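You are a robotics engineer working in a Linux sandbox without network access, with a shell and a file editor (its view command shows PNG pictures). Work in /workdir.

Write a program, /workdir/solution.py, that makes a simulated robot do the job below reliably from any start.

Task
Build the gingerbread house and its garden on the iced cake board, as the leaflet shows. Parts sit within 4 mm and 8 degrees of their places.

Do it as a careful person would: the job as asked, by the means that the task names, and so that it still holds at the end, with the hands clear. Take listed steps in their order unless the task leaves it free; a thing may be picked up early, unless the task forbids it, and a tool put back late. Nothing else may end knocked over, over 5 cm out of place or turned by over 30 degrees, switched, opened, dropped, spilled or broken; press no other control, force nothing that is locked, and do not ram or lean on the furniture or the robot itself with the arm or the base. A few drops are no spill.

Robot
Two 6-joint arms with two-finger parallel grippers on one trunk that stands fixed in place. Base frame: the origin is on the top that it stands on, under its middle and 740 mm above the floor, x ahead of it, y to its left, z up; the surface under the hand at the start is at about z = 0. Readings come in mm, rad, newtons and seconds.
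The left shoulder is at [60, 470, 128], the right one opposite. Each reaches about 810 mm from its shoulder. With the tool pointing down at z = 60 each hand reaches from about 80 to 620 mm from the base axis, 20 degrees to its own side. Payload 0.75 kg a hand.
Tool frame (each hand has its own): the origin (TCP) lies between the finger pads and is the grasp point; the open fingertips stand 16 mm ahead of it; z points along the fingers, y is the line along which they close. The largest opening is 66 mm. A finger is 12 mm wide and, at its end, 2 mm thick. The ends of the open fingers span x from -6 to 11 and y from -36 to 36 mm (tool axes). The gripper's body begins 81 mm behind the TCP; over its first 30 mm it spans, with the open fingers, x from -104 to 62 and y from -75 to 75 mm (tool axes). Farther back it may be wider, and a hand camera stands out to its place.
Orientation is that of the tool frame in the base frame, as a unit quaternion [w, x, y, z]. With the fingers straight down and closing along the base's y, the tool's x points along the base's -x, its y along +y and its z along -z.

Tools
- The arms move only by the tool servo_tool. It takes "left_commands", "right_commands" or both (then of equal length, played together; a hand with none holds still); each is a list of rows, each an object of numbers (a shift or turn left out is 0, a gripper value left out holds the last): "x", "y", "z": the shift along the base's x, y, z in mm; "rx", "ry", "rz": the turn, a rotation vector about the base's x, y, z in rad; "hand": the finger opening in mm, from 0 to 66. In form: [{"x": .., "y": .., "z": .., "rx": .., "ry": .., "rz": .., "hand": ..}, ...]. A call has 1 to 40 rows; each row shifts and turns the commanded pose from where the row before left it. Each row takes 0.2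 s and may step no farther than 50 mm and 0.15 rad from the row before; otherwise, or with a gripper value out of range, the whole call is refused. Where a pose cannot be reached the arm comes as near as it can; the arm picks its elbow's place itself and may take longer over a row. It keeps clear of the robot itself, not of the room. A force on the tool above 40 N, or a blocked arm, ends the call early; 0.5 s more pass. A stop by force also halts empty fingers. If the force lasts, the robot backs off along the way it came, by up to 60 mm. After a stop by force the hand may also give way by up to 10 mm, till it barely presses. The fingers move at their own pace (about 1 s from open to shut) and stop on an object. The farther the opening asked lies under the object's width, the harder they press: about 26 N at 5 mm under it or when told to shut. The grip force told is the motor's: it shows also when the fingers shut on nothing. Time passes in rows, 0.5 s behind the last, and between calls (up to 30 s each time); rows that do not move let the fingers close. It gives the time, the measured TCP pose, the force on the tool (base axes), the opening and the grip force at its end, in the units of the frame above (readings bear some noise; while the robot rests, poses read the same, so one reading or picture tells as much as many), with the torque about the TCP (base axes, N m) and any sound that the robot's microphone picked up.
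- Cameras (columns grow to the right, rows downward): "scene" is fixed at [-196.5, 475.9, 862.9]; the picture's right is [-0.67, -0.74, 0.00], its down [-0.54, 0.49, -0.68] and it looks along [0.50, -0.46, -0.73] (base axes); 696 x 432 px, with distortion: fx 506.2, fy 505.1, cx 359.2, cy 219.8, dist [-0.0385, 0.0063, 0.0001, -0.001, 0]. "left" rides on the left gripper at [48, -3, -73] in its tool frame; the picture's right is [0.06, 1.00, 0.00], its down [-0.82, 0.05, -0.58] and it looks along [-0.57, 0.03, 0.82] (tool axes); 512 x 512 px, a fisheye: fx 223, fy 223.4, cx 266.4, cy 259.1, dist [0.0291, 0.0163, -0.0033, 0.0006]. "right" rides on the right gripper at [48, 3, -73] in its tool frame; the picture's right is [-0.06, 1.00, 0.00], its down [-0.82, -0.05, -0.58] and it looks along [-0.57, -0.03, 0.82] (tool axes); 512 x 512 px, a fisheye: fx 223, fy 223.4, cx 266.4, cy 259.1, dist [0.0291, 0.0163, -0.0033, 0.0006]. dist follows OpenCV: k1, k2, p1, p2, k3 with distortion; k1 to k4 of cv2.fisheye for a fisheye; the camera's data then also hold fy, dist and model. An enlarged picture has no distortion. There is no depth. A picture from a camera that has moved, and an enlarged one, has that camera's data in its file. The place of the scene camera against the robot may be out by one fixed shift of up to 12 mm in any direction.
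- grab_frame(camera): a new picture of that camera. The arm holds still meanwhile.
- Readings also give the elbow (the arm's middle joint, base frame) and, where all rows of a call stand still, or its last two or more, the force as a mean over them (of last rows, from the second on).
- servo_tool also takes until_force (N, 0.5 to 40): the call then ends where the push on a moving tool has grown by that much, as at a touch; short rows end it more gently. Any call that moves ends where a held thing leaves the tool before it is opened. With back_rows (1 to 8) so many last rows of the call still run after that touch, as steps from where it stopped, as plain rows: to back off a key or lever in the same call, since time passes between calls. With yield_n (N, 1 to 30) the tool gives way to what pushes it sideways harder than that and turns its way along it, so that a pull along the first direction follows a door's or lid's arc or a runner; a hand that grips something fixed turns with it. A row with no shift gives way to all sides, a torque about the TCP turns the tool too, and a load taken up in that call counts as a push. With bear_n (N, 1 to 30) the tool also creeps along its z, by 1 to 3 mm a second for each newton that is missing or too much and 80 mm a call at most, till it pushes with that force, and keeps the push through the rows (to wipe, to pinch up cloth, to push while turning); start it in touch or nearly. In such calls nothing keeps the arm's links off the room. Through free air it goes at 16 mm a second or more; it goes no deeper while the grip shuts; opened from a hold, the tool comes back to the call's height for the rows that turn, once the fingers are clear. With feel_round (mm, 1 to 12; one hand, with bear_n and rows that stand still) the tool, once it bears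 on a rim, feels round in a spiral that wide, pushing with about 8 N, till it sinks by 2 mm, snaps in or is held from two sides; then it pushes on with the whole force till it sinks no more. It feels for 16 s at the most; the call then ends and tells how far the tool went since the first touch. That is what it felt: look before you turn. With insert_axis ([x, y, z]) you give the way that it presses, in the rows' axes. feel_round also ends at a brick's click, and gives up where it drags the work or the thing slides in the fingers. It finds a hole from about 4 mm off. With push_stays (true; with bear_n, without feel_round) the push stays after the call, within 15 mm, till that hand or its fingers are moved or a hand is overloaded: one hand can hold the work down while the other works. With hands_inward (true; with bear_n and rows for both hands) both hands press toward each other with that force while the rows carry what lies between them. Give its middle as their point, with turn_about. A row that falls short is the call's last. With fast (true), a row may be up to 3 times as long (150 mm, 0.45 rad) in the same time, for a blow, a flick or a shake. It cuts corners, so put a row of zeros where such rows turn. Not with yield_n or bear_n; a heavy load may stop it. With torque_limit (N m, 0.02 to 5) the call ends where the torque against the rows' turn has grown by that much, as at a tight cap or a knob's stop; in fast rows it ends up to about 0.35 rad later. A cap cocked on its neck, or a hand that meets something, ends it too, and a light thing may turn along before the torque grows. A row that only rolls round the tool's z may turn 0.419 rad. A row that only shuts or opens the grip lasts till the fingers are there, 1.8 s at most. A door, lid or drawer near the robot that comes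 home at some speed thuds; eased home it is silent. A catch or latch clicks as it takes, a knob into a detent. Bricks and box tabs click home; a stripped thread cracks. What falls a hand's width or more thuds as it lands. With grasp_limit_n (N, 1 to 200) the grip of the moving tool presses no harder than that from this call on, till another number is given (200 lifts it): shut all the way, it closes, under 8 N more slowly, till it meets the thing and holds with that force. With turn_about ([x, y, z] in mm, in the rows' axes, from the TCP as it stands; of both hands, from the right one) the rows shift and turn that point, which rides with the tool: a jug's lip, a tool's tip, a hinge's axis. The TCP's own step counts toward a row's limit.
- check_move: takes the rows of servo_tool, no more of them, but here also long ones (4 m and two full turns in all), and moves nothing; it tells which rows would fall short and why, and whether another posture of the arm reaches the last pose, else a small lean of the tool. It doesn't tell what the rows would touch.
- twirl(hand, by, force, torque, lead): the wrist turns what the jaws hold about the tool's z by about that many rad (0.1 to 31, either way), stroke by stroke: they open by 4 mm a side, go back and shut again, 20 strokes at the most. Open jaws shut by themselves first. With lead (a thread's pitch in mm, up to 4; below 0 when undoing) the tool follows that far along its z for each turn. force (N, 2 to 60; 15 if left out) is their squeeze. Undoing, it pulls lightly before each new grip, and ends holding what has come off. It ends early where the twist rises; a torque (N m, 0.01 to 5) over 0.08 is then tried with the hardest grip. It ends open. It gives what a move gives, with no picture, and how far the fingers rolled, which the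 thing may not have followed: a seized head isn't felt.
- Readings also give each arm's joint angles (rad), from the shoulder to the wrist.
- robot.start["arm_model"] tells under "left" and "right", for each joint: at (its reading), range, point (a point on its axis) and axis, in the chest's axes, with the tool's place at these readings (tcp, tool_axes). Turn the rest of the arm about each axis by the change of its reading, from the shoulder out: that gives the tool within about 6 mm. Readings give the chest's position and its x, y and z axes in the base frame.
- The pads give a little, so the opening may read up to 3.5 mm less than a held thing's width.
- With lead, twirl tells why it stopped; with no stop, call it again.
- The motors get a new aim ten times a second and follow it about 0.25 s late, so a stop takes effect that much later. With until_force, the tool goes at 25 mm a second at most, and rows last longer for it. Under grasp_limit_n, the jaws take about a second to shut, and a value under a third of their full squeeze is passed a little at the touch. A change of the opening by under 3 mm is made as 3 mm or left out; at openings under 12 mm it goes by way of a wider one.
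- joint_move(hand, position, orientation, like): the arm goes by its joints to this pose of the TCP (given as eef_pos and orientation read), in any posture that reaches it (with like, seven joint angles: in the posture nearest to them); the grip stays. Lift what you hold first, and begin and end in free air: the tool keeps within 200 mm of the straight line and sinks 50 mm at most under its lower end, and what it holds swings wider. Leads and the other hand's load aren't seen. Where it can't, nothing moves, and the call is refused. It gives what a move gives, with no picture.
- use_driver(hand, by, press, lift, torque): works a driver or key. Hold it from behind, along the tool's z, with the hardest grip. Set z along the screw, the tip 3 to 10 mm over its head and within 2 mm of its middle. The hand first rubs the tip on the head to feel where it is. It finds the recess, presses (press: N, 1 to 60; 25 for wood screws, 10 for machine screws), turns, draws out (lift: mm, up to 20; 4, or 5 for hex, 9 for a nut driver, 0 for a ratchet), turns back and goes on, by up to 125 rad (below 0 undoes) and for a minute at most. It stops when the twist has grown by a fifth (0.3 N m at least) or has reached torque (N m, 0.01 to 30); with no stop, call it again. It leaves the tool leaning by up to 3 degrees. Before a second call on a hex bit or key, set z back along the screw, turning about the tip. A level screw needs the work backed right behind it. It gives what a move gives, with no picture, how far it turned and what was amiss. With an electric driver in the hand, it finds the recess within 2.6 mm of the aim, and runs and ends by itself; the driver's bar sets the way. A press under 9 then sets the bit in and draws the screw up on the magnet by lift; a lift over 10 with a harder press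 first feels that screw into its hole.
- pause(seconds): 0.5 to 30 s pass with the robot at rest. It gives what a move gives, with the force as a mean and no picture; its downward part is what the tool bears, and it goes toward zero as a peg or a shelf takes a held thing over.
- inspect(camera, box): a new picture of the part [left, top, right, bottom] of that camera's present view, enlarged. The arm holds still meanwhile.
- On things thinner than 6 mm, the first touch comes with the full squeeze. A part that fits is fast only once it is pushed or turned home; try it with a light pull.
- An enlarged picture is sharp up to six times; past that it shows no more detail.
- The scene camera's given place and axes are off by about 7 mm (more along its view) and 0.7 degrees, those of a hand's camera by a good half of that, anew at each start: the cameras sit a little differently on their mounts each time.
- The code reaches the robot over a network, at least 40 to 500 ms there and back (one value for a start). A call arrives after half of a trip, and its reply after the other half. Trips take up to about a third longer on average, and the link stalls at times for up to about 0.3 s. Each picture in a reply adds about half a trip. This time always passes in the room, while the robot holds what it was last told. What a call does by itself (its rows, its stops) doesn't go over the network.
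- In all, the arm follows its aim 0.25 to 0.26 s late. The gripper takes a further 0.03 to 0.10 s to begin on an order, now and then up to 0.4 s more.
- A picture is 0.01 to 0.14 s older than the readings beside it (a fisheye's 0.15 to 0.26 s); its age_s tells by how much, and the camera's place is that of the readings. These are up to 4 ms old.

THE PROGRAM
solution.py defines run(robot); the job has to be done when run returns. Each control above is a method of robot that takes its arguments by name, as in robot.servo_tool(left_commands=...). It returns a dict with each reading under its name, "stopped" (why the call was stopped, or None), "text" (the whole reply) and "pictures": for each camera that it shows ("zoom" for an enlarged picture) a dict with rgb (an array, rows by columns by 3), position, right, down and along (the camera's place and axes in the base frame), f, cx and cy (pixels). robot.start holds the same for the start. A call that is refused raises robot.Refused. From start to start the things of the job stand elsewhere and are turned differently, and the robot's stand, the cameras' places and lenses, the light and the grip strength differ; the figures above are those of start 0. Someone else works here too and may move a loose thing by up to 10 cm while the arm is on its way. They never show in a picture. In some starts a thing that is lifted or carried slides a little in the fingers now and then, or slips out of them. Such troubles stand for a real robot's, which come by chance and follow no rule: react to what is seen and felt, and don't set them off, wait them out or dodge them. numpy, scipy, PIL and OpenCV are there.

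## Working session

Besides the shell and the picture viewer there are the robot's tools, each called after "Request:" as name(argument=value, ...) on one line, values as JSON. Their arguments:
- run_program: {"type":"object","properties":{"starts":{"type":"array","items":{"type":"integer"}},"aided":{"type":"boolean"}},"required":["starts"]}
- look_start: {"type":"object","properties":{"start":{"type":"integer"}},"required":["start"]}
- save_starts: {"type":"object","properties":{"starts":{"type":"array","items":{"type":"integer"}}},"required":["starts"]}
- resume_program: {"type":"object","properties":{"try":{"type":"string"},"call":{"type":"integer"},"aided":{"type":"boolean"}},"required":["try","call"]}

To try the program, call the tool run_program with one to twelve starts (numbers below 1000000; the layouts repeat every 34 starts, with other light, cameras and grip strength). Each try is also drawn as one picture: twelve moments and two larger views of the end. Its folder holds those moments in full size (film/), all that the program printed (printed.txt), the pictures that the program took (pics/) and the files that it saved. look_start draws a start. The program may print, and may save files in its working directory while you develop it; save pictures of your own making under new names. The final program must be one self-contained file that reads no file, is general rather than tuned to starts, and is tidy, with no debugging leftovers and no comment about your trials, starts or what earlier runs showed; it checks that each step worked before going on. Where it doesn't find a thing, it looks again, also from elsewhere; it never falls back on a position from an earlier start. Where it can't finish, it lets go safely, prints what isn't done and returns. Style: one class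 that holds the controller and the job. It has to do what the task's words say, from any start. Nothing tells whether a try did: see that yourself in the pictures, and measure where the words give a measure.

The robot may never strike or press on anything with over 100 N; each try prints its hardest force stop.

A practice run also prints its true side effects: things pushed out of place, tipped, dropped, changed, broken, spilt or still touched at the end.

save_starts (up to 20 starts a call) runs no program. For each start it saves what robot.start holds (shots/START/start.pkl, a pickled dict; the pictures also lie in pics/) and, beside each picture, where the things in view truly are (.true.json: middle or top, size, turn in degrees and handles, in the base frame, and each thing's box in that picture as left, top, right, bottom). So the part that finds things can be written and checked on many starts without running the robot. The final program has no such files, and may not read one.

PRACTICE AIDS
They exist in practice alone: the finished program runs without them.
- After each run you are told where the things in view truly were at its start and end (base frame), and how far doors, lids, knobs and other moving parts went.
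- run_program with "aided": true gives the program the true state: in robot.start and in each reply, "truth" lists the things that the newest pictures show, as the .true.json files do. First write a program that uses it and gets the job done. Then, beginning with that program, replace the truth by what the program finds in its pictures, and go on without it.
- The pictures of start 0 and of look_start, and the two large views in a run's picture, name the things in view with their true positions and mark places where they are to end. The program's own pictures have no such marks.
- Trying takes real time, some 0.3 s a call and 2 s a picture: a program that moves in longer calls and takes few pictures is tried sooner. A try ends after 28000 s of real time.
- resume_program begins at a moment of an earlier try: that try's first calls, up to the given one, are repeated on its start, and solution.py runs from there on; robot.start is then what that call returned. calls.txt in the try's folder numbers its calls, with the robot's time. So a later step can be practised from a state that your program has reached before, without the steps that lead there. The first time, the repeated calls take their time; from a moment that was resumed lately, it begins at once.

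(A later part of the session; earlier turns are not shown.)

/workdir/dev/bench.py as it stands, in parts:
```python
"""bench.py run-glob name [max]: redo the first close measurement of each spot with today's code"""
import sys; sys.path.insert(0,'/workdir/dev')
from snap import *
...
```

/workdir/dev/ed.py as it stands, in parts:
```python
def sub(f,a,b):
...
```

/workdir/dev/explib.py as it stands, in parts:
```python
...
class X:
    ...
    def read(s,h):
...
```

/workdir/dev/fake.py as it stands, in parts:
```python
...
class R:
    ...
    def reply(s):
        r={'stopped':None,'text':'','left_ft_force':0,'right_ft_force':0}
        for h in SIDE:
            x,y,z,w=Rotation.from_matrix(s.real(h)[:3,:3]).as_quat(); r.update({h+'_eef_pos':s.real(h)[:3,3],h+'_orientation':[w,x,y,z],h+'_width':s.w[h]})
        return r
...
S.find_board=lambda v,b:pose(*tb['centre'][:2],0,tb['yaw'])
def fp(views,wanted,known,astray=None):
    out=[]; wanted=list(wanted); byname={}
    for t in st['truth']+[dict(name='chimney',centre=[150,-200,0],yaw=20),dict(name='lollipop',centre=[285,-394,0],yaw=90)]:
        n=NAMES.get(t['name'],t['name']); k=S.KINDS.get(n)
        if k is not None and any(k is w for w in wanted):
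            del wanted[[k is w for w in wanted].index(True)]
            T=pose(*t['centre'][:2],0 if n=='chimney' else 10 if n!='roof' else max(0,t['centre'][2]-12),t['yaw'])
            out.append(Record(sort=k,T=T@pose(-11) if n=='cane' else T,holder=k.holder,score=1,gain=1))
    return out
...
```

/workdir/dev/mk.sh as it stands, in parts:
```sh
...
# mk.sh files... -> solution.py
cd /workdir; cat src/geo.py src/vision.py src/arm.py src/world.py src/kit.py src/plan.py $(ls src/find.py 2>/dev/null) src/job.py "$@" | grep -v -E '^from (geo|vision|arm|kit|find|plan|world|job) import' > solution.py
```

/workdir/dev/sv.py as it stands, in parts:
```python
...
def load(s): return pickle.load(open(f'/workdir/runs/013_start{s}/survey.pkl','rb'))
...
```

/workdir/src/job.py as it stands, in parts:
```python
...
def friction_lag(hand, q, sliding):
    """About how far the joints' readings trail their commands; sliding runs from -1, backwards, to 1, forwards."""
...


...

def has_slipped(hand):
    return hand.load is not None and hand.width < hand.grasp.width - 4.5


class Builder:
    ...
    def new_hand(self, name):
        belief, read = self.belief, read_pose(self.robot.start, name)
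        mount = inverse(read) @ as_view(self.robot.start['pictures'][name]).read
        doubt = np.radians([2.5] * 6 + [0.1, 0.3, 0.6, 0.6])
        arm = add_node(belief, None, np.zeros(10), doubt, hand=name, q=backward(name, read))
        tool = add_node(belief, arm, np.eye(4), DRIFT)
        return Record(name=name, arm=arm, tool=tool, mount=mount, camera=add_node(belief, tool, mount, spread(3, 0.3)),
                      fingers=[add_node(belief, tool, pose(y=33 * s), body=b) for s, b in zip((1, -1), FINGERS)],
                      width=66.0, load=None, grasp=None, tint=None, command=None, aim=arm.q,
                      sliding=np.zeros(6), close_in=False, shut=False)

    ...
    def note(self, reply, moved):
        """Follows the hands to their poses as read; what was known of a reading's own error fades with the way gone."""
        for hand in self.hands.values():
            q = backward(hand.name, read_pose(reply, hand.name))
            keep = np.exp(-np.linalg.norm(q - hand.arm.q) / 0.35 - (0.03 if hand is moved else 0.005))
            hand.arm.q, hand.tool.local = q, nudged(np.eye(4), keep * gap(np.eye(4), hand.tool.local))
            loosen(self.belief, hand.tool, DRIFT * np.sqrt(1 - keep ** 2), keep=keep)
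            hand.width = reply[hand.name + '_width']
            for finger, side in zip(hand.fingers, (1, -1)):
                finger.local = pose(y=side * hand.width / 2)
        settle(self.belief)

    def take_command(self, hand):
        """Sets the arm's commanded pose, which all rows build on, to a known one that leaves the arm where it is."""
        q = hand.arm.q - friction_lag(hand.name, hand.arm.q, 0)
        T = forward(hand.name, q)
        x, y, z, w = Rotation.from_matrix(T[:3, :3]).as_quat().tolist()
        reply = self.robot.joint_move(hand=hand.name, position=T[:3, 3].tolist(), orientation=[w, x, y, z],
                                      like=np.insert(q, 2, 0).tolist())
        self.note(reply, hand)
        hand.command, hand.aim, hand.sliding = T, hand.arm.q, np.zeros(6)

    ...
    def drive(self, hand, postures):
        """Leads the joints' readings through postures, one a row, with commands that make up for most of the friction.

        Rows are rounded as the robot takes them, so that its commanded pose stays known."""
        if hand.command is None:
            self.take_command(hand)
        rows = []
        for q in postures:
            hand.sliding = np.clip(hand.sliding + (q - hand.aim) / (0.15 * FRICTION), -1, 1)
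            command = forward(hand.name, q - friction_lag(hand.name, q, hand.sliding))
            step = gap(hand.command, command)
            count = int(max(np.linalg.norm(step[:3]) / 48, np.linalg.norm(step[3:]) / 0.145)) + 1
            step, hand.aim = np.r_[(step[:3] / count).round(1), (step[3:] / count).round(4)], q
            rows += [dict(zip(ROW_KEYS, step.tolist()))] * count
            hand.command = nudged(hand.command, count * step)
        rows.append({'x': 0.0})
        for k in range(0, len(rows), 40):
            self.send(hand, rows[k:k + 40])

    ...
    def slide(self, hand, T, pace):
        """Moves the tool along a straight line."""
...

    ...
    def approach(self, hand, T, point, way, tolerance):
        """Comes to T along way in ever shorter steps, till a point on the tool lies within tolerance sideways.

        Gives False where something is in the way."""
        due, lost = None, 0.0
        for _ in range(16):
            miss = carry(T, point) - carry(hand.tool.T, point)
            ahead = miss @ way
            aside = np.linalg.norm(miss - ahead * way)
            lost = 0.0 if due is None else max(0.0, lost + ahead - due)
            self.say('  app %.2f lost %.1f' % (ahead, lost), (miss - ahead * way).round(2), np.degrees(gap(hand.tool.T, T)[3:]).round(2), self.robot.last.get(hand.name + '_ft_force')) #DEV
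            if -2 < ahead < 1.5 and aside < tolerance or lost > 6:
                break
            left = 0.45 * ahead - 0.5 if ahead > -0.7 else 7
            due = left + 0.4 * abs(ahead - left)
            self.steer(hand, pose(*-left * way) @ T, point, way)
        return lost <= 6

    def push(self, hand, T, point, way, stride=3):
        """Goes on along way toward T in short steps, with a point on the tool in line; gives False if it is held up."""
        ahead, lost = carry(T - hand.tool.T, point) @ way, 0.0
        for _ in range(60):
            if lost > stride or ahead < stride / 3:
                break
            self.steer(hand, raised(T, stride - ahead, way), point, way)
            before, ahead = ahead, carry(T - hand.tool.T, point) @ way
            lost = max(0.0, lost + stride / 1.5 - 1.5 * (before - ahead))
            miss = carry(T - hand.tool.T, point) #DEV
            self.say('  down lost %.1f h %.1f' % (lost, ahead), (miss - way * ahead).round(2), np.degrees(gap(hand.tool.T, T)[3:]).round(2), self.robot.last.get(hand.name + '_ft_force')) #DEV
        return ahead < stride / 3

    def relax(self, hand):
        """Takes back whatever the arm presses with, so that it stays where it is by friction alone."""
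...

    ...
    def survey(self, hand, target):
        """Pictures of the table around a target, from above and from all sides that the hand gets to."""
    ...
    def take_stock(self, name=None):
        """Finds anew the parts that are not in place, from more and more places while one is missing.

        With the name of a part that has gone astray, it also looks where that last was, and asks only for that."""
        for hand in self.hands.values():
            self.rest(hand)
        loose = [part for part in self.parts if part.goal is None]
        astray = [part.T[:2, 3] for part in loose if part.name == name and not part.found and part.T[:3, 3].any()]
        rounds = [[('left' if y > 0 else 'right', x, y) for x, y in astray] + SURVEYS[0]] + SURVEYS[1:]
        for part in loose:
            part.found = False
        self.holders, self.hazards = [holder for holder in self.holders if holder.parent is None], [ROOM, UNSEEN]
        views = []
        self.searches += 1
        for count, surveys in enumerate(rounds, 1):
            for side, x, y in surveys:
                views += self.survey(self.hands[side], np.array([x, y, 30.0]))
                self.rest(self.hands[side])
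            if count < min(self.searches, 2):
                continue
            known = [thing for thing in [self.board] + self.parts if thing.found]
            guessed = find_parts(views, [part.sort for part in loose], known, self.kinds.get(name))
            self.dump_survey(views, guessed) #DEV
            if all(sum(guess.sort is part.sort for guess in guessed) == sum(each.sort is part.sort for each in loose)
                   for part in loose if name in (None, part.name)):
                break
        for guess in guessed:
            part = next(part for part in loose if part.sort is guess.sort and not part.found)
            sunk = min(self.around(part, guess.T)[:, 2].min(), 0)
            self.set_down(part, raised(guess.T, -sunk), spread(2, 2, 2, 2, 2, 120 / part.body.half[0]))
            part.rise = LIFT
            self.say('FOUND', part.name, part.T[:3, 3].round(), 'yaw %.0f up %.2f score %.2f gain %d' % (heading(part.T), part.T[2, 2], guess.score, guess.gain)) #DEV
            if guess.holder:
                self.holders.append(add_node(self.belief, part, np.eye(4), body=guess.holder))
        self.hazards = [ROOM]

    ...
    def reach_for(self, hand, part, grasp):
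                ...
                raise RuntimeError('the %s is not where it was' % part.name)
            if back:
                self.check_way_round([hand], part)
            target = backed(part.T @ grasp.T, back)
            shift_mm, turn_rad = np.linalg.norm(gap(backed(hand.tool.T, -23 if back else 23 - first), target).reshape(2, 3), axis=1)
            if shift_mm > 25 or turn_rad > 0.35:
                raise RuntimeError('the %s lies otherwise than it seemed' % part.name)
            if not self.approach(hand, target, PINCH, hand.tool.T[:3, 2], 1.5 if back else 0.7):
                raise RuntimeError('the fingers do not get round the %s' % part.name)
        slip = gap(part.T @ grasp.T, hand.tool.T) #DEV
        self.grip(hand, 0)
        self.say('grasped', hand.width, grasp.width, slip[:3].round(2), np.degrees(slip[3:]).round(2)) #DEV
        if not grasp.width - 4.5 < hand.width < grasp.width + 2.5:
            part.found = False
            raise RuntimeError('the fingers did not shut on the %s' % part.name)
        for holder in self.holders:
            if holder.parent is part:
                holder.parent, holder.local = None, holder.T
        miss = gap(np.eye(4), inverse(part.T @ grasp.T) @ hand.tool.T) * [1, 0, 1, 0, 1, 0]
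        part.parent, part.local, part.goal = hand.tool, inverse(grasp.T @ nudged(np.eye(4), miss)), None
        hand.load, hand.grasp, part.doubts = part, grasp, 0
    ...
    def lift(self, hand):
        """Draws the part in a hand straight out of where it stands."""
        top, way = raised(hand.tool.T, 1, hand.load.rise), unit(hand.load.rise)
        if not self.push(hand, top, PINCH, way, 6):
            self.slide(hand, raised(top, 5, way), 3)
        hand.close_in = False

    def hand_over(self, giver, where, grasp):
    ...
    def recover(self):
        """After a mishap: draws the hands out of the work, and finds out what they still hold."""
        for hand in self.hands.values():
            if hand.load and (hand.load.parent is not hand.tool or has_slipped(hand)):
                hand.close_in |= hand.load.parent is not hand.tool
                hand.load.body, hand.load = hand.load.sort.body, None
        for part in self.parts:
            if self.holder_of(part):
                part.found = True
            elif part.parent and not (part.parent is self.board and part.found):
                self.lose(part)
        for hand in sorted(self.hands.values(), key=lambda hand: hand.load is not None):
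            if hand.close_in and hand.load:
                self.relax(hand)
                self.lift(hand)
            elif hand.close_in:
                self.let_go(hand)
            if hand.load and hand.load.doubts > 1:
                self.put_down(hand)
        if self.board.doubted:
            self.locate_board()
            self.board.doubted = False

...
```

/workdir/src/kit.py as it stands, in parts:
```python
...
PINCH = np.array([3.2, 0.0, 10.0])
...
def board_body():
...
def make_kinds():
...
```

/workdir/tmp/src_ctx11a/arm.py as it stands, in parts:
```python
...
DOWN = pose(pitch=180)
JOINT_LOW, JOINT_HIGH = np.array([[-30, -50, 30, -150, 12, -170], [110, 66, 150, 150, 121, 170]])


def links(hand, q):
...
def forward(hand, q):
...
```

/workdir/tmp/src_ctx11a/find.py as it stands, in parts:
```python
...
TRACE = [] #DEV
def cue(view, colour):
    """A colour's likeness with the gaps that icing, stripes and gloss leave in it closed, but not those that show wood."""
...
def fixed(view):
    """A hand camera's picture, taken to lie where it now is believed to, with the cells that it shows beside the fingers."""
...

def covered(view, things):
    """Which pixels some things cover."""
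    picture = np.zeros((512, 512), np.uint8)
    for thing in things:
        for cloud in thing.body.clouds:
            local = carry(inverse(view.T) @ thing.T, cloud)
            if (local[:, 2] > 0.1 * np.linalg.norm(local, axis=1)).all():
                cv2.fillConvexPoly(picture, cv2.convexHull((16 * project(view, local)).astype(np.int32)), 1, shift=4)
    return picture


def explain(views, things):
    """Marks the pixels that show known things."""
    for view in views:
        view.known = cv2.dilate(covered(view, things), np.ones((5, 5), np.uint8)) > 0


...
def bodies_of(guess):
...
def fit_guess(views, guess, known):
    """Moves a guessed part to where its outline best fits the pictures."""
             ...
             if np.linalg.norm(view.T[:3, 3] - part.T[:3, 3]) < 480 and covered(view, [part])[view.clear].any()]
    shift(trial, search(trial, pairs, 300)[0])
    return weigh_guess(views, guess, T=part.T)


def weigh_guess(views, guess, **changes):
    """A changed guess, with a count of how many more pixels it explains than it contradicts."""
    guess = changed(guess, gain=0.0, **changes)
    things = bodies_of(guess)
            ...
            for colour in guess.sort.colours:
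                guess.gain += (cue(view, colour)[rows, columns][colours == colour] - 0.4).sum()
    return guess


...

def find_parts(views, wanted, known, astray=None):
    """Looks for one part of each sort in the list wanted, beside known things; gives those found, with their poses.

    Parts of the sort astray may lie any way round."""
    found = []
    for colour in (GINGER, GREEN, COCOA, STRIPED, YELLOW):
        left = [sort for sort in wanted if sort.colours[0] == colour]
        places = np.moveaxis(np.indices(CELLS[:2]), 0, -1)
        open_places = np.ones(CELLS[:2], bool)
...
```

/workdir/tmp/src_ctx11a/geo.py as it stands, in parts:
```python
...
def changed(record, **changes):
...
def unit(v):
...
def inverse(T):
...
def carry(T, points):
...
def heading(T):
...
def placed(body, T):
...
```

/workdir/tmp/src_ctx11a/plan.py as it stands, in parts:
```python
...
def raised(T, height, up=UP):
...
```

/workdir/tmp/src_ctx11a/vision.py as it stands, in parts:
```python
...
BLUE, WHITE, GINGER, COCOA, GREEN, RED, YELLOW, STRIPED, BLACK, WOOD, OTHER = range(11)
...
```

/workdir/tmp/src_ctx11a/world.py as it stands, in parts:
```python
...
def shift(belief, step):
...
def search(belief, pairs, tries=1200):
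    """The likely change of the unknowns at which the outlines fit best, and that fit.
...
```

```bash
cd /workdir; cp -r src tmp/src_ctx12a; cat > tmp/e1.py <<'E'
import sys; sys.path.insert(0,'/workdir/dev')
from ed import *
J='src/job.py'
sub('src/arm.py',"JOINT_LOW, JOINT_HIGH = np.array([[-30, -50, 30, -150, 12, -170], [110, 66, 150, 150, 121, 170]])\n",
"JOINT_LOW, JOINT_HIGH = np.array([[-30, -50, 30, -150, 12, -170], [110, 66, 150, 150, 121, 170]])\nJOINT_STOPS = np.radians([[-173, -102, 4, -173, -103, -173], [173, 68, 176, 173, 124, 173]])\n")
sub(J,"command = forward(hand.name, q - friction_lag(hand.name, q, hand.sliding))","command = forward(hand.name, np.clip(q - friction_lag(hand.name, q, hand.sliding), *JOINT_STOPS))")
sub(J,"q = hand.arm.q - friction_lag(hand.name, hand.arm.q, 0)","q = np.clip(hand.arm.q - friction_lag(hand.name, hand.arm.q, 0), *JOINT_STOPS)")
sub(J,"""    return hand.load is not None and hand.width < hand.grasp.width - 4.5
""","""    return hand.load is not None and hand.width < least_width(hand.grasp)


def held_up(hand, way, lost):
    \"\"\"Whether something is in a hand's way, by the share of a step that it has lost and by the force against it.\"\"\"
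    return lost > np.interp(-hand.force @ way, (6, 10, 22, 28), (2, 1, 1, 0.3))
""")
sub(J,"def has_slipped(hand):","def least_width(grasp):\n    return grasp.width - max(4.5, 0.15 * grasp.width)\n\n\ndef has_slipped(hand):")
sub(J,"if not grasp.width - 4.5 < hand.width < grasp.width + 2.5:","if not least_width(grasp) < hand.width < grasp.width + 2.5:")
sub(J,"            hand.width = reply[hand.name + '_width']\n","            hand.width, hand.force = reply[hand.name + '_width'], np.array(reply[hand.name + '_ft_force'])\n")
sub(J,"width=66.0, load=None,","width=66.0, force=np.zeros(3), load=None,")
sub(J,"if -2 < ahead < 1.5 and aside < tolerance or lost > 6:","if -2 < ahead < 1.5 and aside < tolerance or held_up(hand, way, lost / 6):")
sub(J,"        return lost <= 6\n","        return not held_up(hand, way, lost / 6)\n")
sub(J,"if lost > stride or ahead < stride / 3:","if held_up(hand, way, lost / stride) or ahead < stride / 3:")
sub(J,"""                raise RuntimeError('the fingers do not get round the %s' % part.name)
""","""                if back or np.linalg.norm(carry(target - hand.tool.T, PINCH)) > 3.5:
                    raise RuntimeError('the fingers do not get round the %s' % part.name)
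                self.relax(hand)
""")
sub(J,"""        top, way = raised(hand.tool.T, 1, hand.load.rise), unit(hand.load.rise)
        if not self.push(hand, top, PINCH, way, 6):
            self.slide(hand, raised(top, 5, way), 3)
        hand.close_in = False
""","""        top, way, hand.close_in = raised(hand.tool.T, 1, hand.load.rise), unit(hand.load.rise), False
        if not self.push(hand, top, PINCH, way, 6):
            self.slide(hand, raised(top, 5, way), 3)
""")
sub('dev/fake.py',"'left_ft_force':0,'right_ft_force':0","'left_ft_force':[0,0,0],'right_ft_force':[0,0,0]")
E
python3 tmp/e1.py; cat dev/sv.py dev/svshow.py; ls runs/020_start10*/survey*
```

```text
from dv import *
from kit import *
RUNS=[38,39,40,41,42,43,44,45,46,47,48]
def load(s): return pickle.load(open(f'/workdir/runs/013_start{s}/survey.pkl','rb'))
def view(d,tint=None):
    tint=tint if tint is not None else d['tint'] if d['tint'] is not None else white_of(d['raw'])
    return Record(**{k:v for k,v in d.items()},rgb=d['raw'].astype(np.float32)/np.float32(tint),masks={})
"""svshow.py pkl x y z half [n]: crops of the survey pictures round a point, with the found parts' outlines"""
from sv import *
from find import *
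K=make_kinds()
def crops(D,p,half,n=12,found=None,size=300):
    out=[]
    for d in D['views']:
        v=view(d); loc=carry(inverse(v.T),p); r=np.linalg.norm(loc)
        if loc[2]<0.5*r or r>480: continue
        c=project(v,loc); h=half*v.f/r
        if c[1]>v.cy+85: continue
        s=size/(2*h); M=np.array([[s,0,size/2-s*c[0]],[0,s,size/2-s*c[1]]]); im=cv2.warpAffine(np.ascontiguousarray(v.raw[:,:,::-1]),M,(size,size),flags=cv2.INTER_CUBIC)
        for name,T in (D['found'] if found is None else found):
            if np.linalg.norm(carry(T,K[name].body.middle)-p)<half*1.5:
                pts=carry(T,rim(K[name].body,T,v.T[:3,3],1.5/v.f)[0]); px=project(v,carry(inverse(v.T),pts))*s+M[:,2]
                for q in px: cv2.circle(im,tuple(int(a) for a in q),1,(255,0,255),-1)
        out.append((r,im))
    ims=[im for r,im in sorted(out,key=lambda x:x[0])][:n]
    while len(ims)%4: ims.append(np.zeros((size,size,3),np.uint8))
    return np.vstack([np.hstack(ims[k:k+4]) for k in range(0,len(ims),4)])
if __name__=='__main__':
    cv2.imwrite('/workdir/tmp/sv.png',crops(pickle.load(open(sys.argv[1],'rb')),np.array([float(a) for a in sys.argv[2:5]]),float(sys.argv[5]),int(sys.argv[6]) if len(sys.argv)>6 else 8))
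runs/020_start102/survey228.pkl
runs/020_start102/survey305.pkl
runs/020_start102/survey376.pkl
runs/020_start102/survey464.pkl
runs/020_start102/survey738.pkl
runs/020_start102/survey79.pkl
runs/020_start102/survey916.pkl
runs/020_start103/survey135.pkl
runs/020_start103/survey370.pkl
runs/020_start103/survey497.pkl
runs/020_start103/survey73.pkl
runs/020_start104/survey1088.pkl
runs/020_start104/survey1156.pkl
runs/020_start104/survey1224.pkl
runs/020_start104/survey1292.pkl
runs/020_start104/survey1360.pkl
runs/020_start104/survey142.pkl
runs/020_start104/survey283.pkl
runs/020_start104/survey359.pkl
runs/020_start104/survey435.pkl
runs/020_start104/survey511.pkl
runs/020_start104/survey587.pkl
runs/020_start104/survey651.pkl
runs/020_start104/survey725.pkl
runs/020_start104/survey78.pkl
runs/020_start104/survey790.pkl
runs/020_start104/survey855.pkl
runs/020_start104/survey920.pkl
runs/020_start104/survey984.pkl
runs/020_start105/survey1127.pkl
runs/020_start105/survey139.pkl
runs/020_start105/survey1721.pkl
runs/020_start105/survey353.pkl
runs/020_start105/survey509.pkl
runs/020_start105/survey593.pkl
runs/020_start105/survey676.pkl
runs/020_start105/survey74.pkl
runs/020_start105/survey759.pkl
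runs/020_start105/survey845.pkl
runs/020_start105/survey911.pkl
runs/020_start105/survey999.pkl
runs/020_start106/survey139.pkl
runs/020_start106/survey341.pkl
runs/020_start106/survey454.pkl
runs/020_start106/survey595.pkl
runs/020_start106/survey74.pkl
runs/020_start107/survey1028.pkl
runs/020_start107/survey1056.pkl
runs/020_start107/survey1084.pkl
runs/020_start107/survey1117.pkl
runs/020_start107/survey143.pkl
runs/020_start107/survey264.pkl
runs/020_start107/survey341.pkl
runs/020_start107/survey463.pkl
runs/020_start107/survey537.pkl
runs/020_start107/survey616.pkl
runs/020_start107/survey696.pkl
runs/020_start107/survey76.pkl
runs/020_start107/survey777.pkl
runs/020_start107/survey845.pkl
runs/020_start107/survey873.pkl
runs/020_start107/survey901.pkl
runs/020_start107/survey934.pkl
```

```bash
cd /workdir; cat > tmp/e2.py <<'E'
import sys; sys.path.insert(0,'/workdir/dev')
from ed import *
J='src/job.py'; F='src/find.py'
sub(J,"""        top, way, hand.close_in = raised(hand.tool.T, 1, hand.load.rise), unit(hand.load.rise), False
        if not self.push(hand, top, PINCH, way, 6):
            self.slide(hand, raised(top, 5, way), 3)
""","""        top, way = raised(hand.tool.T, 1, hand.load.rise), unit(hand.load.rise)
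        if not self.push(hand, top, PINCH, way, 6):
            self.slide(hand, raised(top, 5, way), 3)
        hand.close_in = False
""")
sub(J,"""            if hand.close_in and hand.load:
                self.relax(hand)
""","""            if hand.close_in and hand.load:
                hand.close_in = False
                self.relax(hand)
""")
sub(F,'''def covered(view, things):
    """Which pixels some things cover."""
    picture = np.zeros((512, 512), np.uint8)
    for thing in things:
        for cloud in thing.body.clouds:
            local = carry(inverse(view.T) @ thing.T, cloud)
            if (local[:, 2] > 0.1 * np.linalg.norm(local, axis=1)).all():
''','''def covered(view, things, but=()):
    """Which pixels some things cover, but for their pieces of some colours."""
    picture = np.zeros((512, 512), np.uint8)
    for thing in things:
        for cloud, colour in zip(thing.body.clouds, thing.body.colours):
            local = carry(inverse(view.T) @ thing.T, cloud)
            if colour not in but and (local[:, 2] > 0.1 * np.linalg.norm(local, axis=1)).all():
''')
sub(F,'''    """Marks the pixels that show known things."""
    for view in views:
        view.known = cv2.dilate(covered(view, things), np.ones((5, 5), np.uint8)) > 0
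''','''    """Marks the pixels that show known things; the board's are left out, as a part may have come to lie on it."""
    for view in views:
        view.known = cv2.dilate(covered(view, things, (WHITE, BLUE)), np.ones((5, 5), np.uint8)) > 0
''')
sub(F,"""    shift(trial, search(trial, pairs, 300)[0])
    return weigh_guess(views, guess, T=part.T)
""","""    change, fit = search(trial, pairs, 300)
    shift(trial, change)
    return weigh_guess(views, guess, T=part.T, fit=fit)
""")
sub(F,'''def find_parts(views, wanted, known, astray=None):
    """Looks for one part of each sort in the list wanted, beside known things; gives those found, with their poses.

    Parts of the sort astray may lie any way round."""
    found = []
    for colour in (GINGER, GREEN, COCOA, STRIPED, YELLOW):
        left = [sort for sort in wanted if sort.colours[0] == colour]
''','''def borne_out(views, guesses, known):
    """Those of some guesses that the pictures agree with."""
    explain(views, known)
    fitted = [fit_guess(views, guess, known + [body for other in guesses if other is not guess for body in bodies_of(other)])
              for guess in guesses]
    TRACE.append(fitted) #DEV
    return [guess for guess in fitted if guess.fit > 0.4 and guess.gain > 60]


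def find_parts(views, wanted, known, expected=(), astray=None):
    """Looks for one part of each sort in the list wanted, beside known things; gives those found, with their poses.

    Some are expected where they were seen before. Parts of the sort astray may lie any way round."""
    found, wanted = borne_out(views, expected, known), list(wanted)
    for guess in found:
        known = known + bodies_of(guess)
        del wanted[[sort is guess.sort for sort in wanted].index(True)]
    for colour in (GINGER, GREEN, COCOA, STRIPED, YELLOW):
        left = [sort for sort in wanted if sort.colours[0] == colour]
''')
sub(J,"""        for part in loose:
            part.found = False
        self.holders, self.hazards""","""        expected = [Record(sort=part.sort, T=part.T, holder=next((each.body for each in self.holders if each.parent is part), None))
                    for part in loose if part.found]
        for part in loose:
            part.found = False
        self.holders, self.hazards""")
sub(J,"known, self.kinds.get(name))","known, expected, self.kinds.get(name))")
sub(J,"(heading(part.T), part.T[2, 2], guess.score, guess.gain)","(heading(part.T), part.T[2, 2], guess.fit, guess.gain)")
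sub('dev/fake.py',"def fp(views,wanted,known,astray=None):","def fp(views,wanted,known,expected=(),astray=None):")
sub('dev/fake.py',"score=1,gain=1","score=1,gain=1,fit=1")
E
python3 tmp/e2.py; cat > dev/resurvey.py <<'E'
"""resurvey.py pkl:name ... : find_parts with expected parts"""
from sv import *
from find import *
import find,re
K=make_kinds(); nm={id(v):k for k,v in K.items()}
NAMES={'gingerbread wall':'wall','gingerbread roof':'roof','split-top tree biscuit':'split-top tree','pointed tree biscuit':'pointed tree','gingerbread fence':'fence','candy cane':'cane','chocolate door biscuit':'door'}
for a in sys.argv[1:]:
    D=pickle.load(open(a,'rb')); n=int(re.search(r'survey(\d+)',a)[1]); d=os.path.dirname(a)
    log=open(d+'/log.txt').read().split('[%d '%n)[0]; astray=re.findall(r'TROUBLE (.*?) (?:induced|a |the |no )',log)[-1]
    rows=pickle.load(open(d+'/rows.pkl','rb')); tr={}
    for r in rows[max(0,n-60):n]:
        for t in r[2].get('truth') or []: tr[(t['name'],*np.round(np.array(t['centre'])/20))]=t
    V=[fixed(view(d)) for d in D['views']]
    known=[placed(board_body() if k=='board' else K[k].body,T) for k,T,f in D['things'] if f]
    ex=[Record(sort=K[k],T=T,holder=K[k].holder if T[2,2]>.98 and abs(T[2,3]-10)<5 else None) for k,T,f in D['things'] if not f and T[:3,3].any()]
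    t=time.time(); want=[K[k] for k,T,f in D['things'] if not f]; find.TRACE.clear(); F=find_parts(V,want,known,ex,K[astray]); out=[]
    for g in F:
        name=nm[id(g.sort)]; me=carry(g.T,g.sort.body.middle); c=[t for t in tr.values() if NAMES.get(t['name'],t['name'])==name]
        if c:
            t_=min(c,key=lambda t:np.linalg.norm(me-t['centre'])); e=np.linalg.norm(me-t_['centre'])
            if e>7 or hasattr(g,'score'): out.append('%s %.0fmm up%.2f g%d f%.2f'%(name,e,g.T[2,2],g.gain,g.fit))
        elif hasattr(g,'score'): out.append('%s ? %s up%.2f g%d f%.2f'%(name,me.round(),g.T[2,2],g.gain,g.fit))
    print(a.split('/')[-2][-3:],n,astray,'%d/%d %.0fs'%(len(F),len(want),time.time()-t),' '.join('%s%.2f'%(nm[id(g.sort)][:3],g.fit) for g in find.TRACE[0]),'||','; '.join(out),flush=True)
E
cd dev; R=/workdir/runs/020_start; (timeout 550 python3 resurvey.py ${R}102/survey{228,305,376,738}.pkl ${R}105/survey{139,353,509,593}.pkl ${R}103/survey{135,370}.pkl > ../tmp/r1.txt 2>&1 &  timeout 550 python3 resurvey.py ${R}104/survey{142,283,359,651,984}.pkl ${R}107/survey{143,264,341,463,777}.pkl > ../tmp/r2.txt 2>&1; wait); cat ../tmp/r1.txt ../tmp/r2.txt
```

```text
102 228 doorway gable 16/16 15s doo0.03 wal0.35 wal0.41 doo0.39 roo0.44 roo0.41 chi0.80 spl0.79 spl0.78 poi0.70 poi0.70 fen0.35 fen0.31 lol0.62 can0.75 can0.69 || doorway gable 3mm up0.57 g22600 f0.47; wall 2mm up1.00 g3473 f0.42; fence 3mm up1.00 g1098 f0.35; fence 1mm up1.00 g954 f0.31; door 2mm up1.00 g506 f0.43
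102 305 doorway gable 16/16 37s doo0.18 wal0.44 wal0.36 doo0.43 roo0.39 roo0.42 chi0.82 spl0.80 spl0.79 poi0.69 poi0.73 fen0.38 fen0.31 lol0.71 can0.69 can0.76 || roof 142mm up-0.92 g16481 f0.32; doorway gable 243mm up-0.05 g26537 f0.18; fence 437mm up0.02 g2267 f0.31; fence 0mm up1.00 g1691 f0.38; wall 170mm up0.06 g1519 f0.33
102 376 doorway gable 15/16 68s doo0.30 wal0.44 wal0.31 doo0.40 roo0.40 roo0.43 chi0.83 spl0.79 spl0.79 poi0.72 poi0.69 fen0.56 fen0.33 lol0.68 can0.66 can0.75 || fence 624mm up-0.01 g6565 f0.56; roof 141mm up-0.93 g22902 f0.39; wall 128mm up0.06 g15106 f0.25; fence 577mm up0.01 g2768 f0.38
102 738 wall 14/14 11s wal0.30 doo0.19 roo0.41 roo0.47 chi0.80 spl0.82 spl0.80 poi0.65 poi0.68 fen0.50 fen0.36 lol0.72 can0.69 can0.78 || fence 445mm up0.99 g3118 f0.50; wall 3mm up1.00 g3026 f0.45; fence 1mm up1.00 g1132 f0.35; door 3mm up1.00 g530 f0.41
105 139 window gable 17/17 27s win0.08 doo0.42 wal0.56 wal0.38 doo0.31 roo0.37 roo0.55 chi0.17 spl0.73 spl0.77 poi0.76 poi0.78 fen0.35 fen0.29 lol0.60 can0.68 can0.83 || roof 3mm up1.00 g13035 f0.37; window gable 4mm up1.00 g10537 f0.68; wall 4mm up1.00 g4193 f0.38; fence 5mm up1.00 g931 f0.35; fence 5mm up1.00 g850 f0.29; door 5mm up1.00 g395 f0.31; chimney ? [ 249. -267.   32.] up1.00 g1701 f0.79
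105 353 wall 15/15 12s wal0.11 wal0.42 doo0.34 roo0.50 roo0.45 chi0.78 spl0.79 spl0.73 poi0.79 poi0.79 fen0.35 fen0.32 lol0.57 can0.70 can0.81 || wall 4mm up0.08 g16844 f0.55; fence 5mm up1.00 g902 f0.34; fence 5mm up1.00 g869 f0.32; door 6mm up1.00 g446 f0.34
105 509 wall 14/14 9s wal0.54 doo0.32 roo0.52 roo0.55 chi0.26 spl0.73 spl0.70 poi0.69 poi0.80 fen0.35 fen0.29 lol0.52 can0.81 can0.82 || fence 6mm up1.00 g918 f0.34; fence 6mm up1.00 g921 f0.30; door 6mm up1.00 g394 f0.31; chimney ? [491.  12.  18.] up0.98 g268 f0.22
105 593 wall 14/14 15s wal0.50 doo0.35 roo0.53 roo0.51 chi0.26 spl0.77 spl0.71 poi0.72 poi0.72 fen0.32 fen0.29 lol0.56 can0.81 can0.83 || cane 7mm up1.00 g516 f0.81; fence 5mm up1.00 g1709 f0.30; fence 6mm up1.00 g1127 f0.32; door 7mm up1.00 g821 f0.35; chimney ? [ 250. -266.   30.] up1.00 g2445 f0.78
103 135 door 17/17 9s win0.72 doo0.61 wal0.55 wal0.57 doo0.02 roo0.59 roo0.60 chi0.93 spl0.82 spl0.75 poi0.68 poi0.73 fen0.38 fen0.41 lol0.53 can0.78 can0.78 || doorway gable 8mm up1.00 g3627 f0.61; roof 7mm up1.00 g12672 f0.59; fence 4mm up1.00 g1773 f0.39; door 3mm up-0.02 g2836 f0.71
103 370 split-top tree 15/15 4s win0.61 doo0.57 wal0.57 wal0.54 roo0.58 roo0.54 chi0.78 spl0.71 poi0.64 poi0.76 fen0.42 fen0.38 lol0.50 can0.68 can0.70 || doorway gable 7mm up1.00 g3543 f0.57; split-top tree 8mm up1.00 g2301 f0.71; fence 4mm up1.00 g1945 f0.38
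104 142 fence 17/17 16s win0.63 doo0.52 wal0.39 wal0.45 doo0.43 roo0.52 roo0.47 chi0.82 spl0.71 spl0.80 poi0.62 poi0.74 fen0.03 fen0.37 lol0.61 can0.67 can0.65 || fence 3mm up0.00 g4585 f0.35; wall 5mm up1.00 g2500 f0.39; fence 2mm up1.00 g1959 f0.37
104 283 fence 16/16 10s win0.47 doo0.37 wal0.43 wal0.47 doo0.43 roo0.50 roo0.47 chi0.84 spl0.83 spl0.79 poi0.82 poi0.81 fen0.21 lol0.56 can0.74 can0.81 || doorway gable 7mm up1.00 g2496 f0.35; fence 6mm up-0.71 g3393 f0.41
104 359 fence 16/16 34s win0.43 doo0.41 wal0.41 wal0.36 doo0.39 roo0.39 roo0.35 chi0.79 spl0.78 spl0.81 poi0.84 poi0.81 fen0.24 lol0.61 can0.82 can0.75 || roof 5mm up1.00 g11888 f0.35; roof 4mm up1.00 g11354 f0.35; wall 6mm up1.00 g2965 f0.37; fence 3mm up-0.72 g6707 f0.37; door 3mm up1.00 g1023 f0.39
104 651 lollipop 16/16 12s win0.48 doo0.38 wal0.49 wal0.44 doo0.45 roo0.48 roo0.45 chi0.80 spl0.77 spl0.71 poi0.73 poi0.73 fen0.46 lol-0.01 can0.73 can0.72 || fence 11mm up0.02 g620 f0.46; doorway gable 5mm up1.00 g2543 f0.38; lollipop ? [ 174. -409.   14.] up-0.06 g178 f0.42
104 984 cane 15/16 28s win0.46 doo0.38 wal0.48 wal0.45 doo0.41 roo0.48 roo0.45 chi0.80 spl0.80 spl0.74 poi0.78 poi0.71 fen0.47 lol0.39 can0.15 can0.71 || fence 20mm up0.02 g518 f0.47; doorway gable 6mm up1.00 g2491 f0.37; cane 4mm up-0.02 g1719 f0.79
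107 143 fence 17/17 13s win0.70 doo0.64 wal0.54 wal0.55 doo0.42 roo0.55 roo0.51 chi0.82 spl0.70 spl0.71 poi0.73 poi0.75 fen0.32 fen0.17 lol0.51 can0.83 can0.75 || fence 3mm up1.00 g2070 f0.33; fence 4mm up1.00 g2013 f0.29
107 264 fence 16/16 9s win0.67 doo0.60 wal0.54 wal0.55 doo0.38 roo0.56 roo0.51 chi0.85 spl0.77 spl0.76 poi0.69 poi0.74 fen0.17 lol0.61 can0.81 can0.76 || fence 248mm up-0.01 g270 f0.32; door 4mm up1.00 g1018 f0.38
107 341 fence 16/16 13s win0.58 doo0.53 wal0.51 wal0.41 doo0.35 roo0.44 roo0.47 chi0.86 spl0.74 spl0.65 poi0.71 poi0.73 fen0.18 lol0.47 can0.77 can0.77 || fence 3mm up1.00 g1177 f0.29; door 2mm up1.00 g1069 f0.35
107 463 lollipop 15/15 18s win0.61 doo0.52 wal0.51 wal0.52 doo0.38 roo0.54 roo0.46 chi0.87 spl0.64 spl0.65 poi0.60 poi0.69 lol0.01 can0.80 can0.76 || door 2mm up1.00 g855 f0.36; lollipop 23mm up-0.01 g274 f0.00
107 777 lollipop 15/15 17s win0.55 doo0.54 wal0.45 wal0.49 doo0.39 roo0.51 roo0.48 chi0.86 spl0.68 spl0.77 poi0.67 poi0.76 lol0.20 can0.78 can0.75 || door 1mm up1.00 g1094 f0.39; lollipop 47mm up-0.01 g252 f0.03
```

```bash
cd /workdir; cat > tmp/e3.py <<'E'
import sys; sys.path.insert(0,'/workdir/dev')
from ed import *
J='src/job.py'; F='src/find.py'
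sub(F,"""    change, fit = search(trial, pairs, 300)
    shift(trial, change)
    return weigh_guess(views, guess, T=part.T, fit=fit)
""","""    shift(trial, search(trial, pairs, 300)[0])
    return weigh_guess(views, guess, T=part.T)
""")
sub(F,"guess = changed(guess, gain=0.0, **changes)","guess = changed(guess, gain=0.0, size=0, **changes)")
sub(F,"""                guess.gain += (cue(view, colour)[rows, columns][colours == colour] - 0.4).sum()
""","""                guess.gain += (cue(view, colour)[rows, columns][colours == colour] - 0.4).sum()
                guess.size += (colours == colour).sum()
""")
sub(F,"with a count of how many more pixels it explains than it contradicts.","with its size in pixels and a count of how many more of them it explains than it contradicts.")
sub(F,"if guess.fit > 0.4 and guess.gain > 60]","if guess.gain > 60 + 0.25 * guess.size]")
sub(J,"guess.fit, guess.gain)","guess.gain / guess.size, guess.gain)")
sub('dev/fake.py',"fit=1","size=1")
s=open('/workdir/dev/resurvey.py').read().replace('g.fit','g.gain/max(g.size,1)'); open('/workdir/dev/resurvey.py','w').write(s)
E
python3 tmp/e3.py; cd dev; R=/workdir/runs/020_start; (timeout 550 python3 resurvey.py ${R}102/survey228.pkl ${R}105/survey{139,353,509,1127}.pkl ${R}103/survey{135,370}.pkl ${R}106/survey{139,341,595}.pkl > ../tmp/r1.txt 2>&1 &  timeout 550 python3 resurvey.py ${R}104/survey{142,283,359,651,984}.pkl ${R}107/survey{143,264,463,845}.pkl > ../tmp/r2.txt 2>&1; wait); cat ../tmp/r1.txt ../tmp/r2.txt
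```

```text
102 228 doorway gable 16/16 10s doo-0.09 wal0.51 wal0.47 doo0.44 roo0.55 roo0.53 chi0.56 spl0.47 spl0.48 poi0.48 poi0.44 fen0.47 fen0.44 lol0.20 can0.43 can0.41 || doorway gable 3mm up0.63 g17107 f0.54; lollipop ? [ 291. -443.   45.] up1.00 g192 f0.22
105 139 window gable 17/17 13s win-0.08 doo0.52 wal0.50 wal0.49 doo0.34 roo0.55 roo0.55 chi0.11 spl0.43 spl0.42 poi0.40 poi0.41 fen0.40 fen0.37 lol0.13 can0.34 can0.39 || window gable 4mm up1.00 g10537 f0.55; chimney ? [ 249. -267.   32.] up1.00 g1710 f0.51; lollipop ? [ 290. -395.   47.] up1.00 g178 f0.14
105 353 wall 15/15 11s wal-0.04 wal0.44 doo0.38 roo0.55 roo0.54 chi0.51 spl0.43 spl0.43 poi0.42 poi0.41 fen0.38 fen0.36 lol0.13 can0.35 can0.38 || wall 4mm up0.08 g16844 f0.45; lollipop ? [ 291. -395.   47.] up1.00 g163 f0.12
105 509 wall 14/14 8s wal0.45 doo0.35 roo0.55 roo0.55 chi0.21 spl0.43 spl0.42 poi0.43 poi0.42 fen0.40 fen0.37 lol0.13 can0.37 can0.37 || chimney ? [491.  12.  18.] up0.98 g268 f0.10; lollipop ? [ 291. -395.   46.] up1.00 g173 f0.14
105 1127 roof 13/14 28s wal-0.40 doo0.39 roo0.51 roo-0.36 chi0.51 spl0.42 spl0.43 poi0.43 poi0.37 fen0.42 fen0.38 lol0.13 can0.39 can0.37 || roof 17mm up-1.00 g9400 f0.51; fence 598mm up-0.03 g2024 f0.42; cane 7mm up1.00 g512 f0.37; roof 5mm up0.88 g40858 f0.57; lollipop ? [ 290. -395.   46.] up1.00 g164 f0.13
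103 135 door 17/17 12s win0.55 doo0.53 wal0.50 wal0.51 doo-0.28 roo0.57 roo0.57 chi0.56 spl0.48 spl0.46 poi0.47 poi0.48 fen0.44 fen0.44 lol0.23 can0.40 can0.43 || doorway gable 8mm up1.00 g3627 f0.53; roof 7mm up1.00 g12672 f0.57; door 3mm up-0.02 g2836 f0.55; lollipop 6mm up1.00 g347 f0.23
103 370 split-top tree 15/15 6s win0.55 doo0.53 wal0.51 wal0.50 roo0.57 roo0.57 chi0.53 spl0.37 poi0.46 poi0.47 fen0.43 fen0.44 lol0.20 can0.34 can0.40 || doorway gable 7mm up1.00 g3543 f0.53; split-top tree 8mm up1.00 g2301 f0.37; lollipop 6mm up1.00 g281 f0.20
106 139 door 17/17 11s win0.57 doo0.54 wal0.50 wal0.50 doo-0.04 roo0.57 roo0.56 chi0.54 spl0.49 spl0.49 poi0.49 poi0.49 fen0.43 fen0.42 lol0.21 can0.41 can0.44 || door 3mm up0.03 g2617 f0.50; lollipop ? [ 286. -396.   46.] up1.00 g383 f0.20
106 341 split-top tree 15/15 16s win0.57 doo0.54 wal0.45 wal0.49 roo0.56 roo0.56 chi0.04 spl-0.33 poi0.48 poi0.47 fen0.43 fen0.44 lol0.19 can0.42 can0.42 || split-top tree 3mm up1.00 g2551 f0.50; chimney ? [ 203. -258.   28.] up1.00 g2999 f0.53; lollipop 2mm up1.00 g515 f0.20
106 595 pointed tree 13/13 10s win0.56 doo0.53 wal0.46 wal0.46 roo0.56 roo0.55 chi0.55 poi0.11 fen0.45 fen0.42 lol0.15 can0.42 can0.42 || pointed tree 2mm up1.00 g2469 f0.49; lollipop ? [ 281. -399.   47.] up1.00 g244 f0.13
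104 142 fence 17/17 11s win0.53 doo0.50 wal0.49 wal0.49 doo0.46 roo0.55 roo0.51 chi0.57 spl0.48 spl0.49 poi0.48 poi0.47 fen-0.34 fen0.42 lol0.19 can0.44 can0.41 || fence 3mm up0.00 g4585 f0.46; lollipop ? [ 282. -396.   46.] up1.00 g438 f0.17
104 283 fence 16/16 5s win0.52 doo0.50 wal0.48 wal0.48 doo0.45 roo0.55 roo0.51 chi0.56 spl0.48 spl0.47 poi0.46 poi0.48 fen0.29 lol0.17 can0.38 can0.42 || fence 24mm up1.00 g1079 f0.29; lollipop ? [ 281. -395.   47.] up1.00 g300 f0.20
104 359 fence 16/16 7s win0.53 doo0.48 wal0.48 wal0.50 doo0.41 roo0.54 roo0.51 chi0.56 spl0.47 spl0.47 poi0.47 poi0.47 fen0.34 lol0.18 can0.40 can0.39 || fence 22mm up1.00 g2804 f0.34; lollipop ? [ 281. -395.   47.] up1.00 g271 f0.18
104 651 lollipop 16/16 11s win0.53 doo0.48 wal0.49 wal0.50 doo0.45 roo0.55 roo0.52 chi0.55 spl0.47 spl0.46 poi0.48 poi0.46 fen0.34 lol-0.37 can0.38 can0.39 || fence 11mm up0.02 g620 f0.34; lollipop ? [ 174. -409.   14.] up-0.06 g178 f0.07
104 984 cane 15/16 27s win0.53 doo0.49 wal0.48 wal0.50 doo0.43 roo0.55 roo0.52 chi0.56 spl0.47 spl0.47 poi0.47 poi0.48 fen0.15 lol0.06 can-0.26 can0.39 || fence 9mm up-0.11 g1192 f0.41; cane 4mm up-0.02 g1719 f0.44
107 143 fence 17/17 11s win0.55 doo0.51 wal0.51 wal0.50 doo0.43 roo0.57 roo0.52 chi0.56 spl0.45 spl0.45 poi0.43 poi0.43 fen0.41 fen0.04 lol0.16 can0.38 can0.38 || fence 4mm up1.00 g2013 f0.38; lollipop 3mm up1.00 g399 f0.16
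107 264 fence 16/16 9s win0.54 doo0.50 wal0.50 wal0.50 doo0.41 roo0.56 roo0.54 chi0.56 spl0.45 spl0.46 poi0.44 poi0.45 fen0.07 lol0.16 can0.40 can0.40 || fence 248mm up-0.01 g270 f0.42; lollipop ? [ 287. -397.   47.] up1.00 g405 f0.15
107 463 lollipop 15/15 13s win0.54 doo0.50 wal0.50 wal0.50 doo0.43 roo0.56 roo0.54 chi0.56 spl0.45 spl0.47 poi0.45 poi0.45 lol-0.33 can0.39 can0.41 || lollipop 23mm up-0.01 g274 f0.19
107 845 cane 14/15 30s win0.54 doo0.50 wal0.50 wal0.50 doo0.41 roo0.53 roo0.56 chi0.57 spl0.44 spl0.44 poi0.45 poi0.43 lol-0.14 can-0.35 can0.38 || lollipop 77mm up0.07 g97 f0.49
```

```bash
cd /workdir; sed -i 's/if guess.gain > 60 + 0.25 \* guess.size\]/if guess.gain > max(60, 0.3 * guess.size)]/' src/find.py; grep -h 'FOUND chimney' runs/020_start105/log.txt | head -7; echo; grep -h 'FOUND chimney' runs/020_start106/log.txt; for s in 105 106; do python3 - <<E
import pickle,numpy as np
rows=pickle.load(open('runs/020_start$s/rows.pkl','rb')); last=None
for k,r in enumerate(rows):
    for t in r[2].get('truth') or []:
        if 'chimney' in t['name']:
            c=np.round(t['centre'])
            if last is None or np.abs(c-last).max()>2: print($s,k,c,t['yaw']); last=c
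E
done
```

```text
[74 227s] FOUND chimney [474. 181.  17.] yaw -137 up 0.96 score 0.23 gain 103
[139 440s] FOUND chimney [ 249. -267.   13.] yaw 148 up 1.00 score 0.92 gain 1701
[353 898s] FOUND chimney [499.  26.  18.] yaw -34 up 0.98 score 0.28 gain 364
[509 1232s] FOUND chimney [489.   9.   3.] yaw -133 up 0.98 score 0.23 gain 268
[593 1472s] FOUND chimney [ 249. -266.   11.] yaw 150 up 1.00 score 0.99 gain 2445
[676 1723s] FOUND chimney [ 248. -268.   11.] yaw -36 up 1.00 score 0.99 gain 2451
[759 1945s] FOUND chimney [ 250. -267.   11.] yaw -33 up 1.00 score 0.98 gain 2433

[74 253s] FOUND chimney [ 202. -255.   11.] yaw 35 up 1.00 score 1.00 gain 1808
[139 474s] FOUND chimney [ 479. -132.   17.] yaw 94 up 0.99 score 0.48 gain 170
[341 974s] FOUND chimney [ 203. -258.   10.] yaw 33 up 1.00 score 1.09 gain 2999
[454 1281s] FOUND chimney [ 200. -259.   11.] yaw 39 up 1.00 score 1.04 gain 2364
[595 1605s] FOUND chimney [ 199. -259.   11.] yaw 36 up 1.00 score 1.05 gain 2305
```

```bash
cd /workdir; cat runs/018_*/log.txt runs/017_*/log.txt | grep FOUND | python3 -c "
import sys,re,collections,numpy as np
D=collections.defaultdict(list)
for l in sys.stdin:
    m=re.search(r'FOUND (.*?) \[(.*?)\].*score (\S+) gain (\S+)',l); D[m[1]].append([float(m[3]),float(m[4])]+[float(x) for x in m[2].split()])
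for k,v in D.items():
    v=np.array(v); print(k,len(v),'score',np.sort(v[:,0])[[0,1,len(v)//2]],'gain',np.sort(v[:,1])[[0,1,len(v)//2]],'x',np.sort(v[:,2])[[0,-2,-1]],'y',v[:,3].min(),v[:,3].max())
"; grep -h FOUND runs/020_*/log.txt | grep -v 'up 1.00' | cut -d']' -f2- | awk '{print}' | cut -c8- | sort | awk 'NR%2==0' | head -50
```

```text
roof 42 score [0.26 0.59 0.67] gain [10252. 10317. 11901.] x [146. 296. 346.] y -90.0 415.0
window gable 20 score [0.58 0.58 0.62] gain [4366. 4642. 5868.] x [420. 439. 441.] y 197.0 274.0
doorway gable 20 score [0.63 0.65 0.67] gain [3551. 3744. 4571.] x [420. 438. 441.] y 343.0 419.0
wall 40 score [0.65 0.68 0.72] gain [2437. 2521. 3621.] x [354. 376. 376.] y 198.0 417.0
fence 50 score [0.59 0.67 0.82] gain [ 724.  768. 1068.] x [275. 289. 289.] y -355.0 -204.0
pointed tree 50 score [0.76 0.78 0.83] gain [1010. 1041. 1290.] x [416. 430. 431.] y -348.0 -198.0
split-top tree 50 score [0.76 0.76 0.84] gain [ 960.  975. 1159.] x [350. 365. 365.] y -349.0 -199.0
chimney 25 score [0.26 0.28 0.39] gain [ 221.  265. 1277.] x [116. 239. 250.] y -352.0 -145.0
door 20 score [0.76 0.77 0.88] gain [339. 418. 551.] x [205. 219. 219.] y -257.0 -200.0
cane 47 score [0.56 0.56 0.63] gain [291. 299. 509.] x [353. 434. 434.] y -441.0 -379.0
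lollipop 21 score [0.3  0.32 0.38] gain [138. 149. 232.] x [279. 293. 294.] y -447.0 -390.0
cane [ 394. -372.   14.] yaw -34 up 0.07 score 0.61 gain 1678
cane [ 395. -372.   14.] yaw -34 up 0.00 score 0.59 gain 1680
cane [ 395. -372.   15.] yaw -35 up -0.03 score 0.59 gain 1672
chimney [ 159. -212.    6.] yaw 51 up 0.96 score 1.04 gain 1564
chimney [ 159. -213.    6.] yaw 46 up 0.96 score 1.21 gain 3064
chimney [ 159. -213.    6.] yaw 52 up 0.96 score 1.12 gain 2058
chimney [ 159. -214.    6.] yaw 54 up 0.96 score 1.12 gain 3283
chimney [ 160. -212.    5.] yaw 51 up 0.95 score 1.13 gain 3339
chimney [ 160. -213.    6.] yaw 48 up 0.95 score 1.13 gain 3376
chimney [ 160. -213.    7.] yaw 50 up 0.96 score 1.13 gain 2901
chimney [ 161. -213.    6.] yaw 51 up 0.96 score 1.21 gain 3092
chimney [ 161. -214.    6.] yaw 52 up 0.97 score 1.21 gain 2959
chimney [ 479. -132.   17.] yaw 94 up 0.99 score 0.48 gain 170
chimney [345.  65.  22.] yaw 166 up 0.01 score 0.36 gain 368
chimney [489.   9.   3.] yaw -133 up 0.98 score 0.23 gain 268
door [ 212. -197.   18.] yaw -175 up -0.24 score 0.72 gain 2618
doorway gable [232. 160.  14.] yaw 46 up 0.09 score 0.38 gain 8636
doorway gable [431. 337.  18.] yaw -91 up 0.58 score 0.41 gain 18233
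fence [ 479. -156.   70.] yaw 178 up 0.26 score 0.44 gain 244
fence [287. 368.  10.] yaw -91 up -0.04 score 0.22 gain 696
fence [298. 393.  16.] yaw 87 up -0.04 score 0.48 gain 2047
fence [338. 362.  10.] yaw -99 up 0.03 score 0.24 gain 3565
fence [359. -79.  10.] yaw 86 up -0.01 score 0.41 gain 2440
fence [366. -75.   6.] yaw 75 up 0.02 score 0.37 gain 673
fence [367. -73.   6.] yaw 78 up -0.07 score 0.36 gain 805
fence [390. -82.   7.] yaw -102 up 0.07 score 0.41 gain 2777
fence [391. -82.   7.] yaw -102 up 0.02 score 0.44 gain 2718
fence [393. -82.   7.] yaw -97 up 0.75 score 0.48 gain 2026
fence [394. -80.   3.] yaw -93 up 0.71 score 0.52 gain 4640
fence [395. -81.   3.] yaw -95 up 0.63 score 0.50 gain 4907
lollipop [ 139. -405.   21.] yaw -110 up -0.16 score 0.90 gain 186
lollipop [ 140. -404.   20.] yaw -109 up -0.16 score 0.83 gain 180
lollipop [ 291. -125.   16.] yaw -153 up 0.02 score 0.22 gain 242
lollipop [189.  24.  10.] yaw 36 up 0.34 score 0.22 gain 84
lollipop [190.  32.  16.] yaw 158 up 0.07 score 0.21 gain 85
lollipop [316. -66.  15.] yaw -75 up 0.02 score 0.16 gain 166
roof [121. 164.   6.] yaw -101 up 0.99 score 1.60 gain 16463
roof [146. 212.   7.] yaw 9 up 0.99 score 1.50 gain 10906
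roof [250. 398.  23.] yaw 90 up -1.00 score 0.42 gain 10446
roof [257. 240.  24.] yaw 153 up -0.97 score 0.57 gain 24487
roof [391. 342.  42.] yaw -92 up -0.90 score 0.42 gain 22580
wall [202. 342.  12.] yaw 92 up 0.04 score 0.19 gain 1518
wall [223. 276.   6.] yaw -177 up -0.02 score 0.28 gain 8872
wall [380. 191.  19.] yaw 69 up 0.00 score 0.42 gain 18909
wall [381. 192.  20.] yaw 69 up 0.01 score 0.46 gain 19046
wall [382. 191.  20.] yaw 70 up -0.02 score 0.44 gain 13513
```

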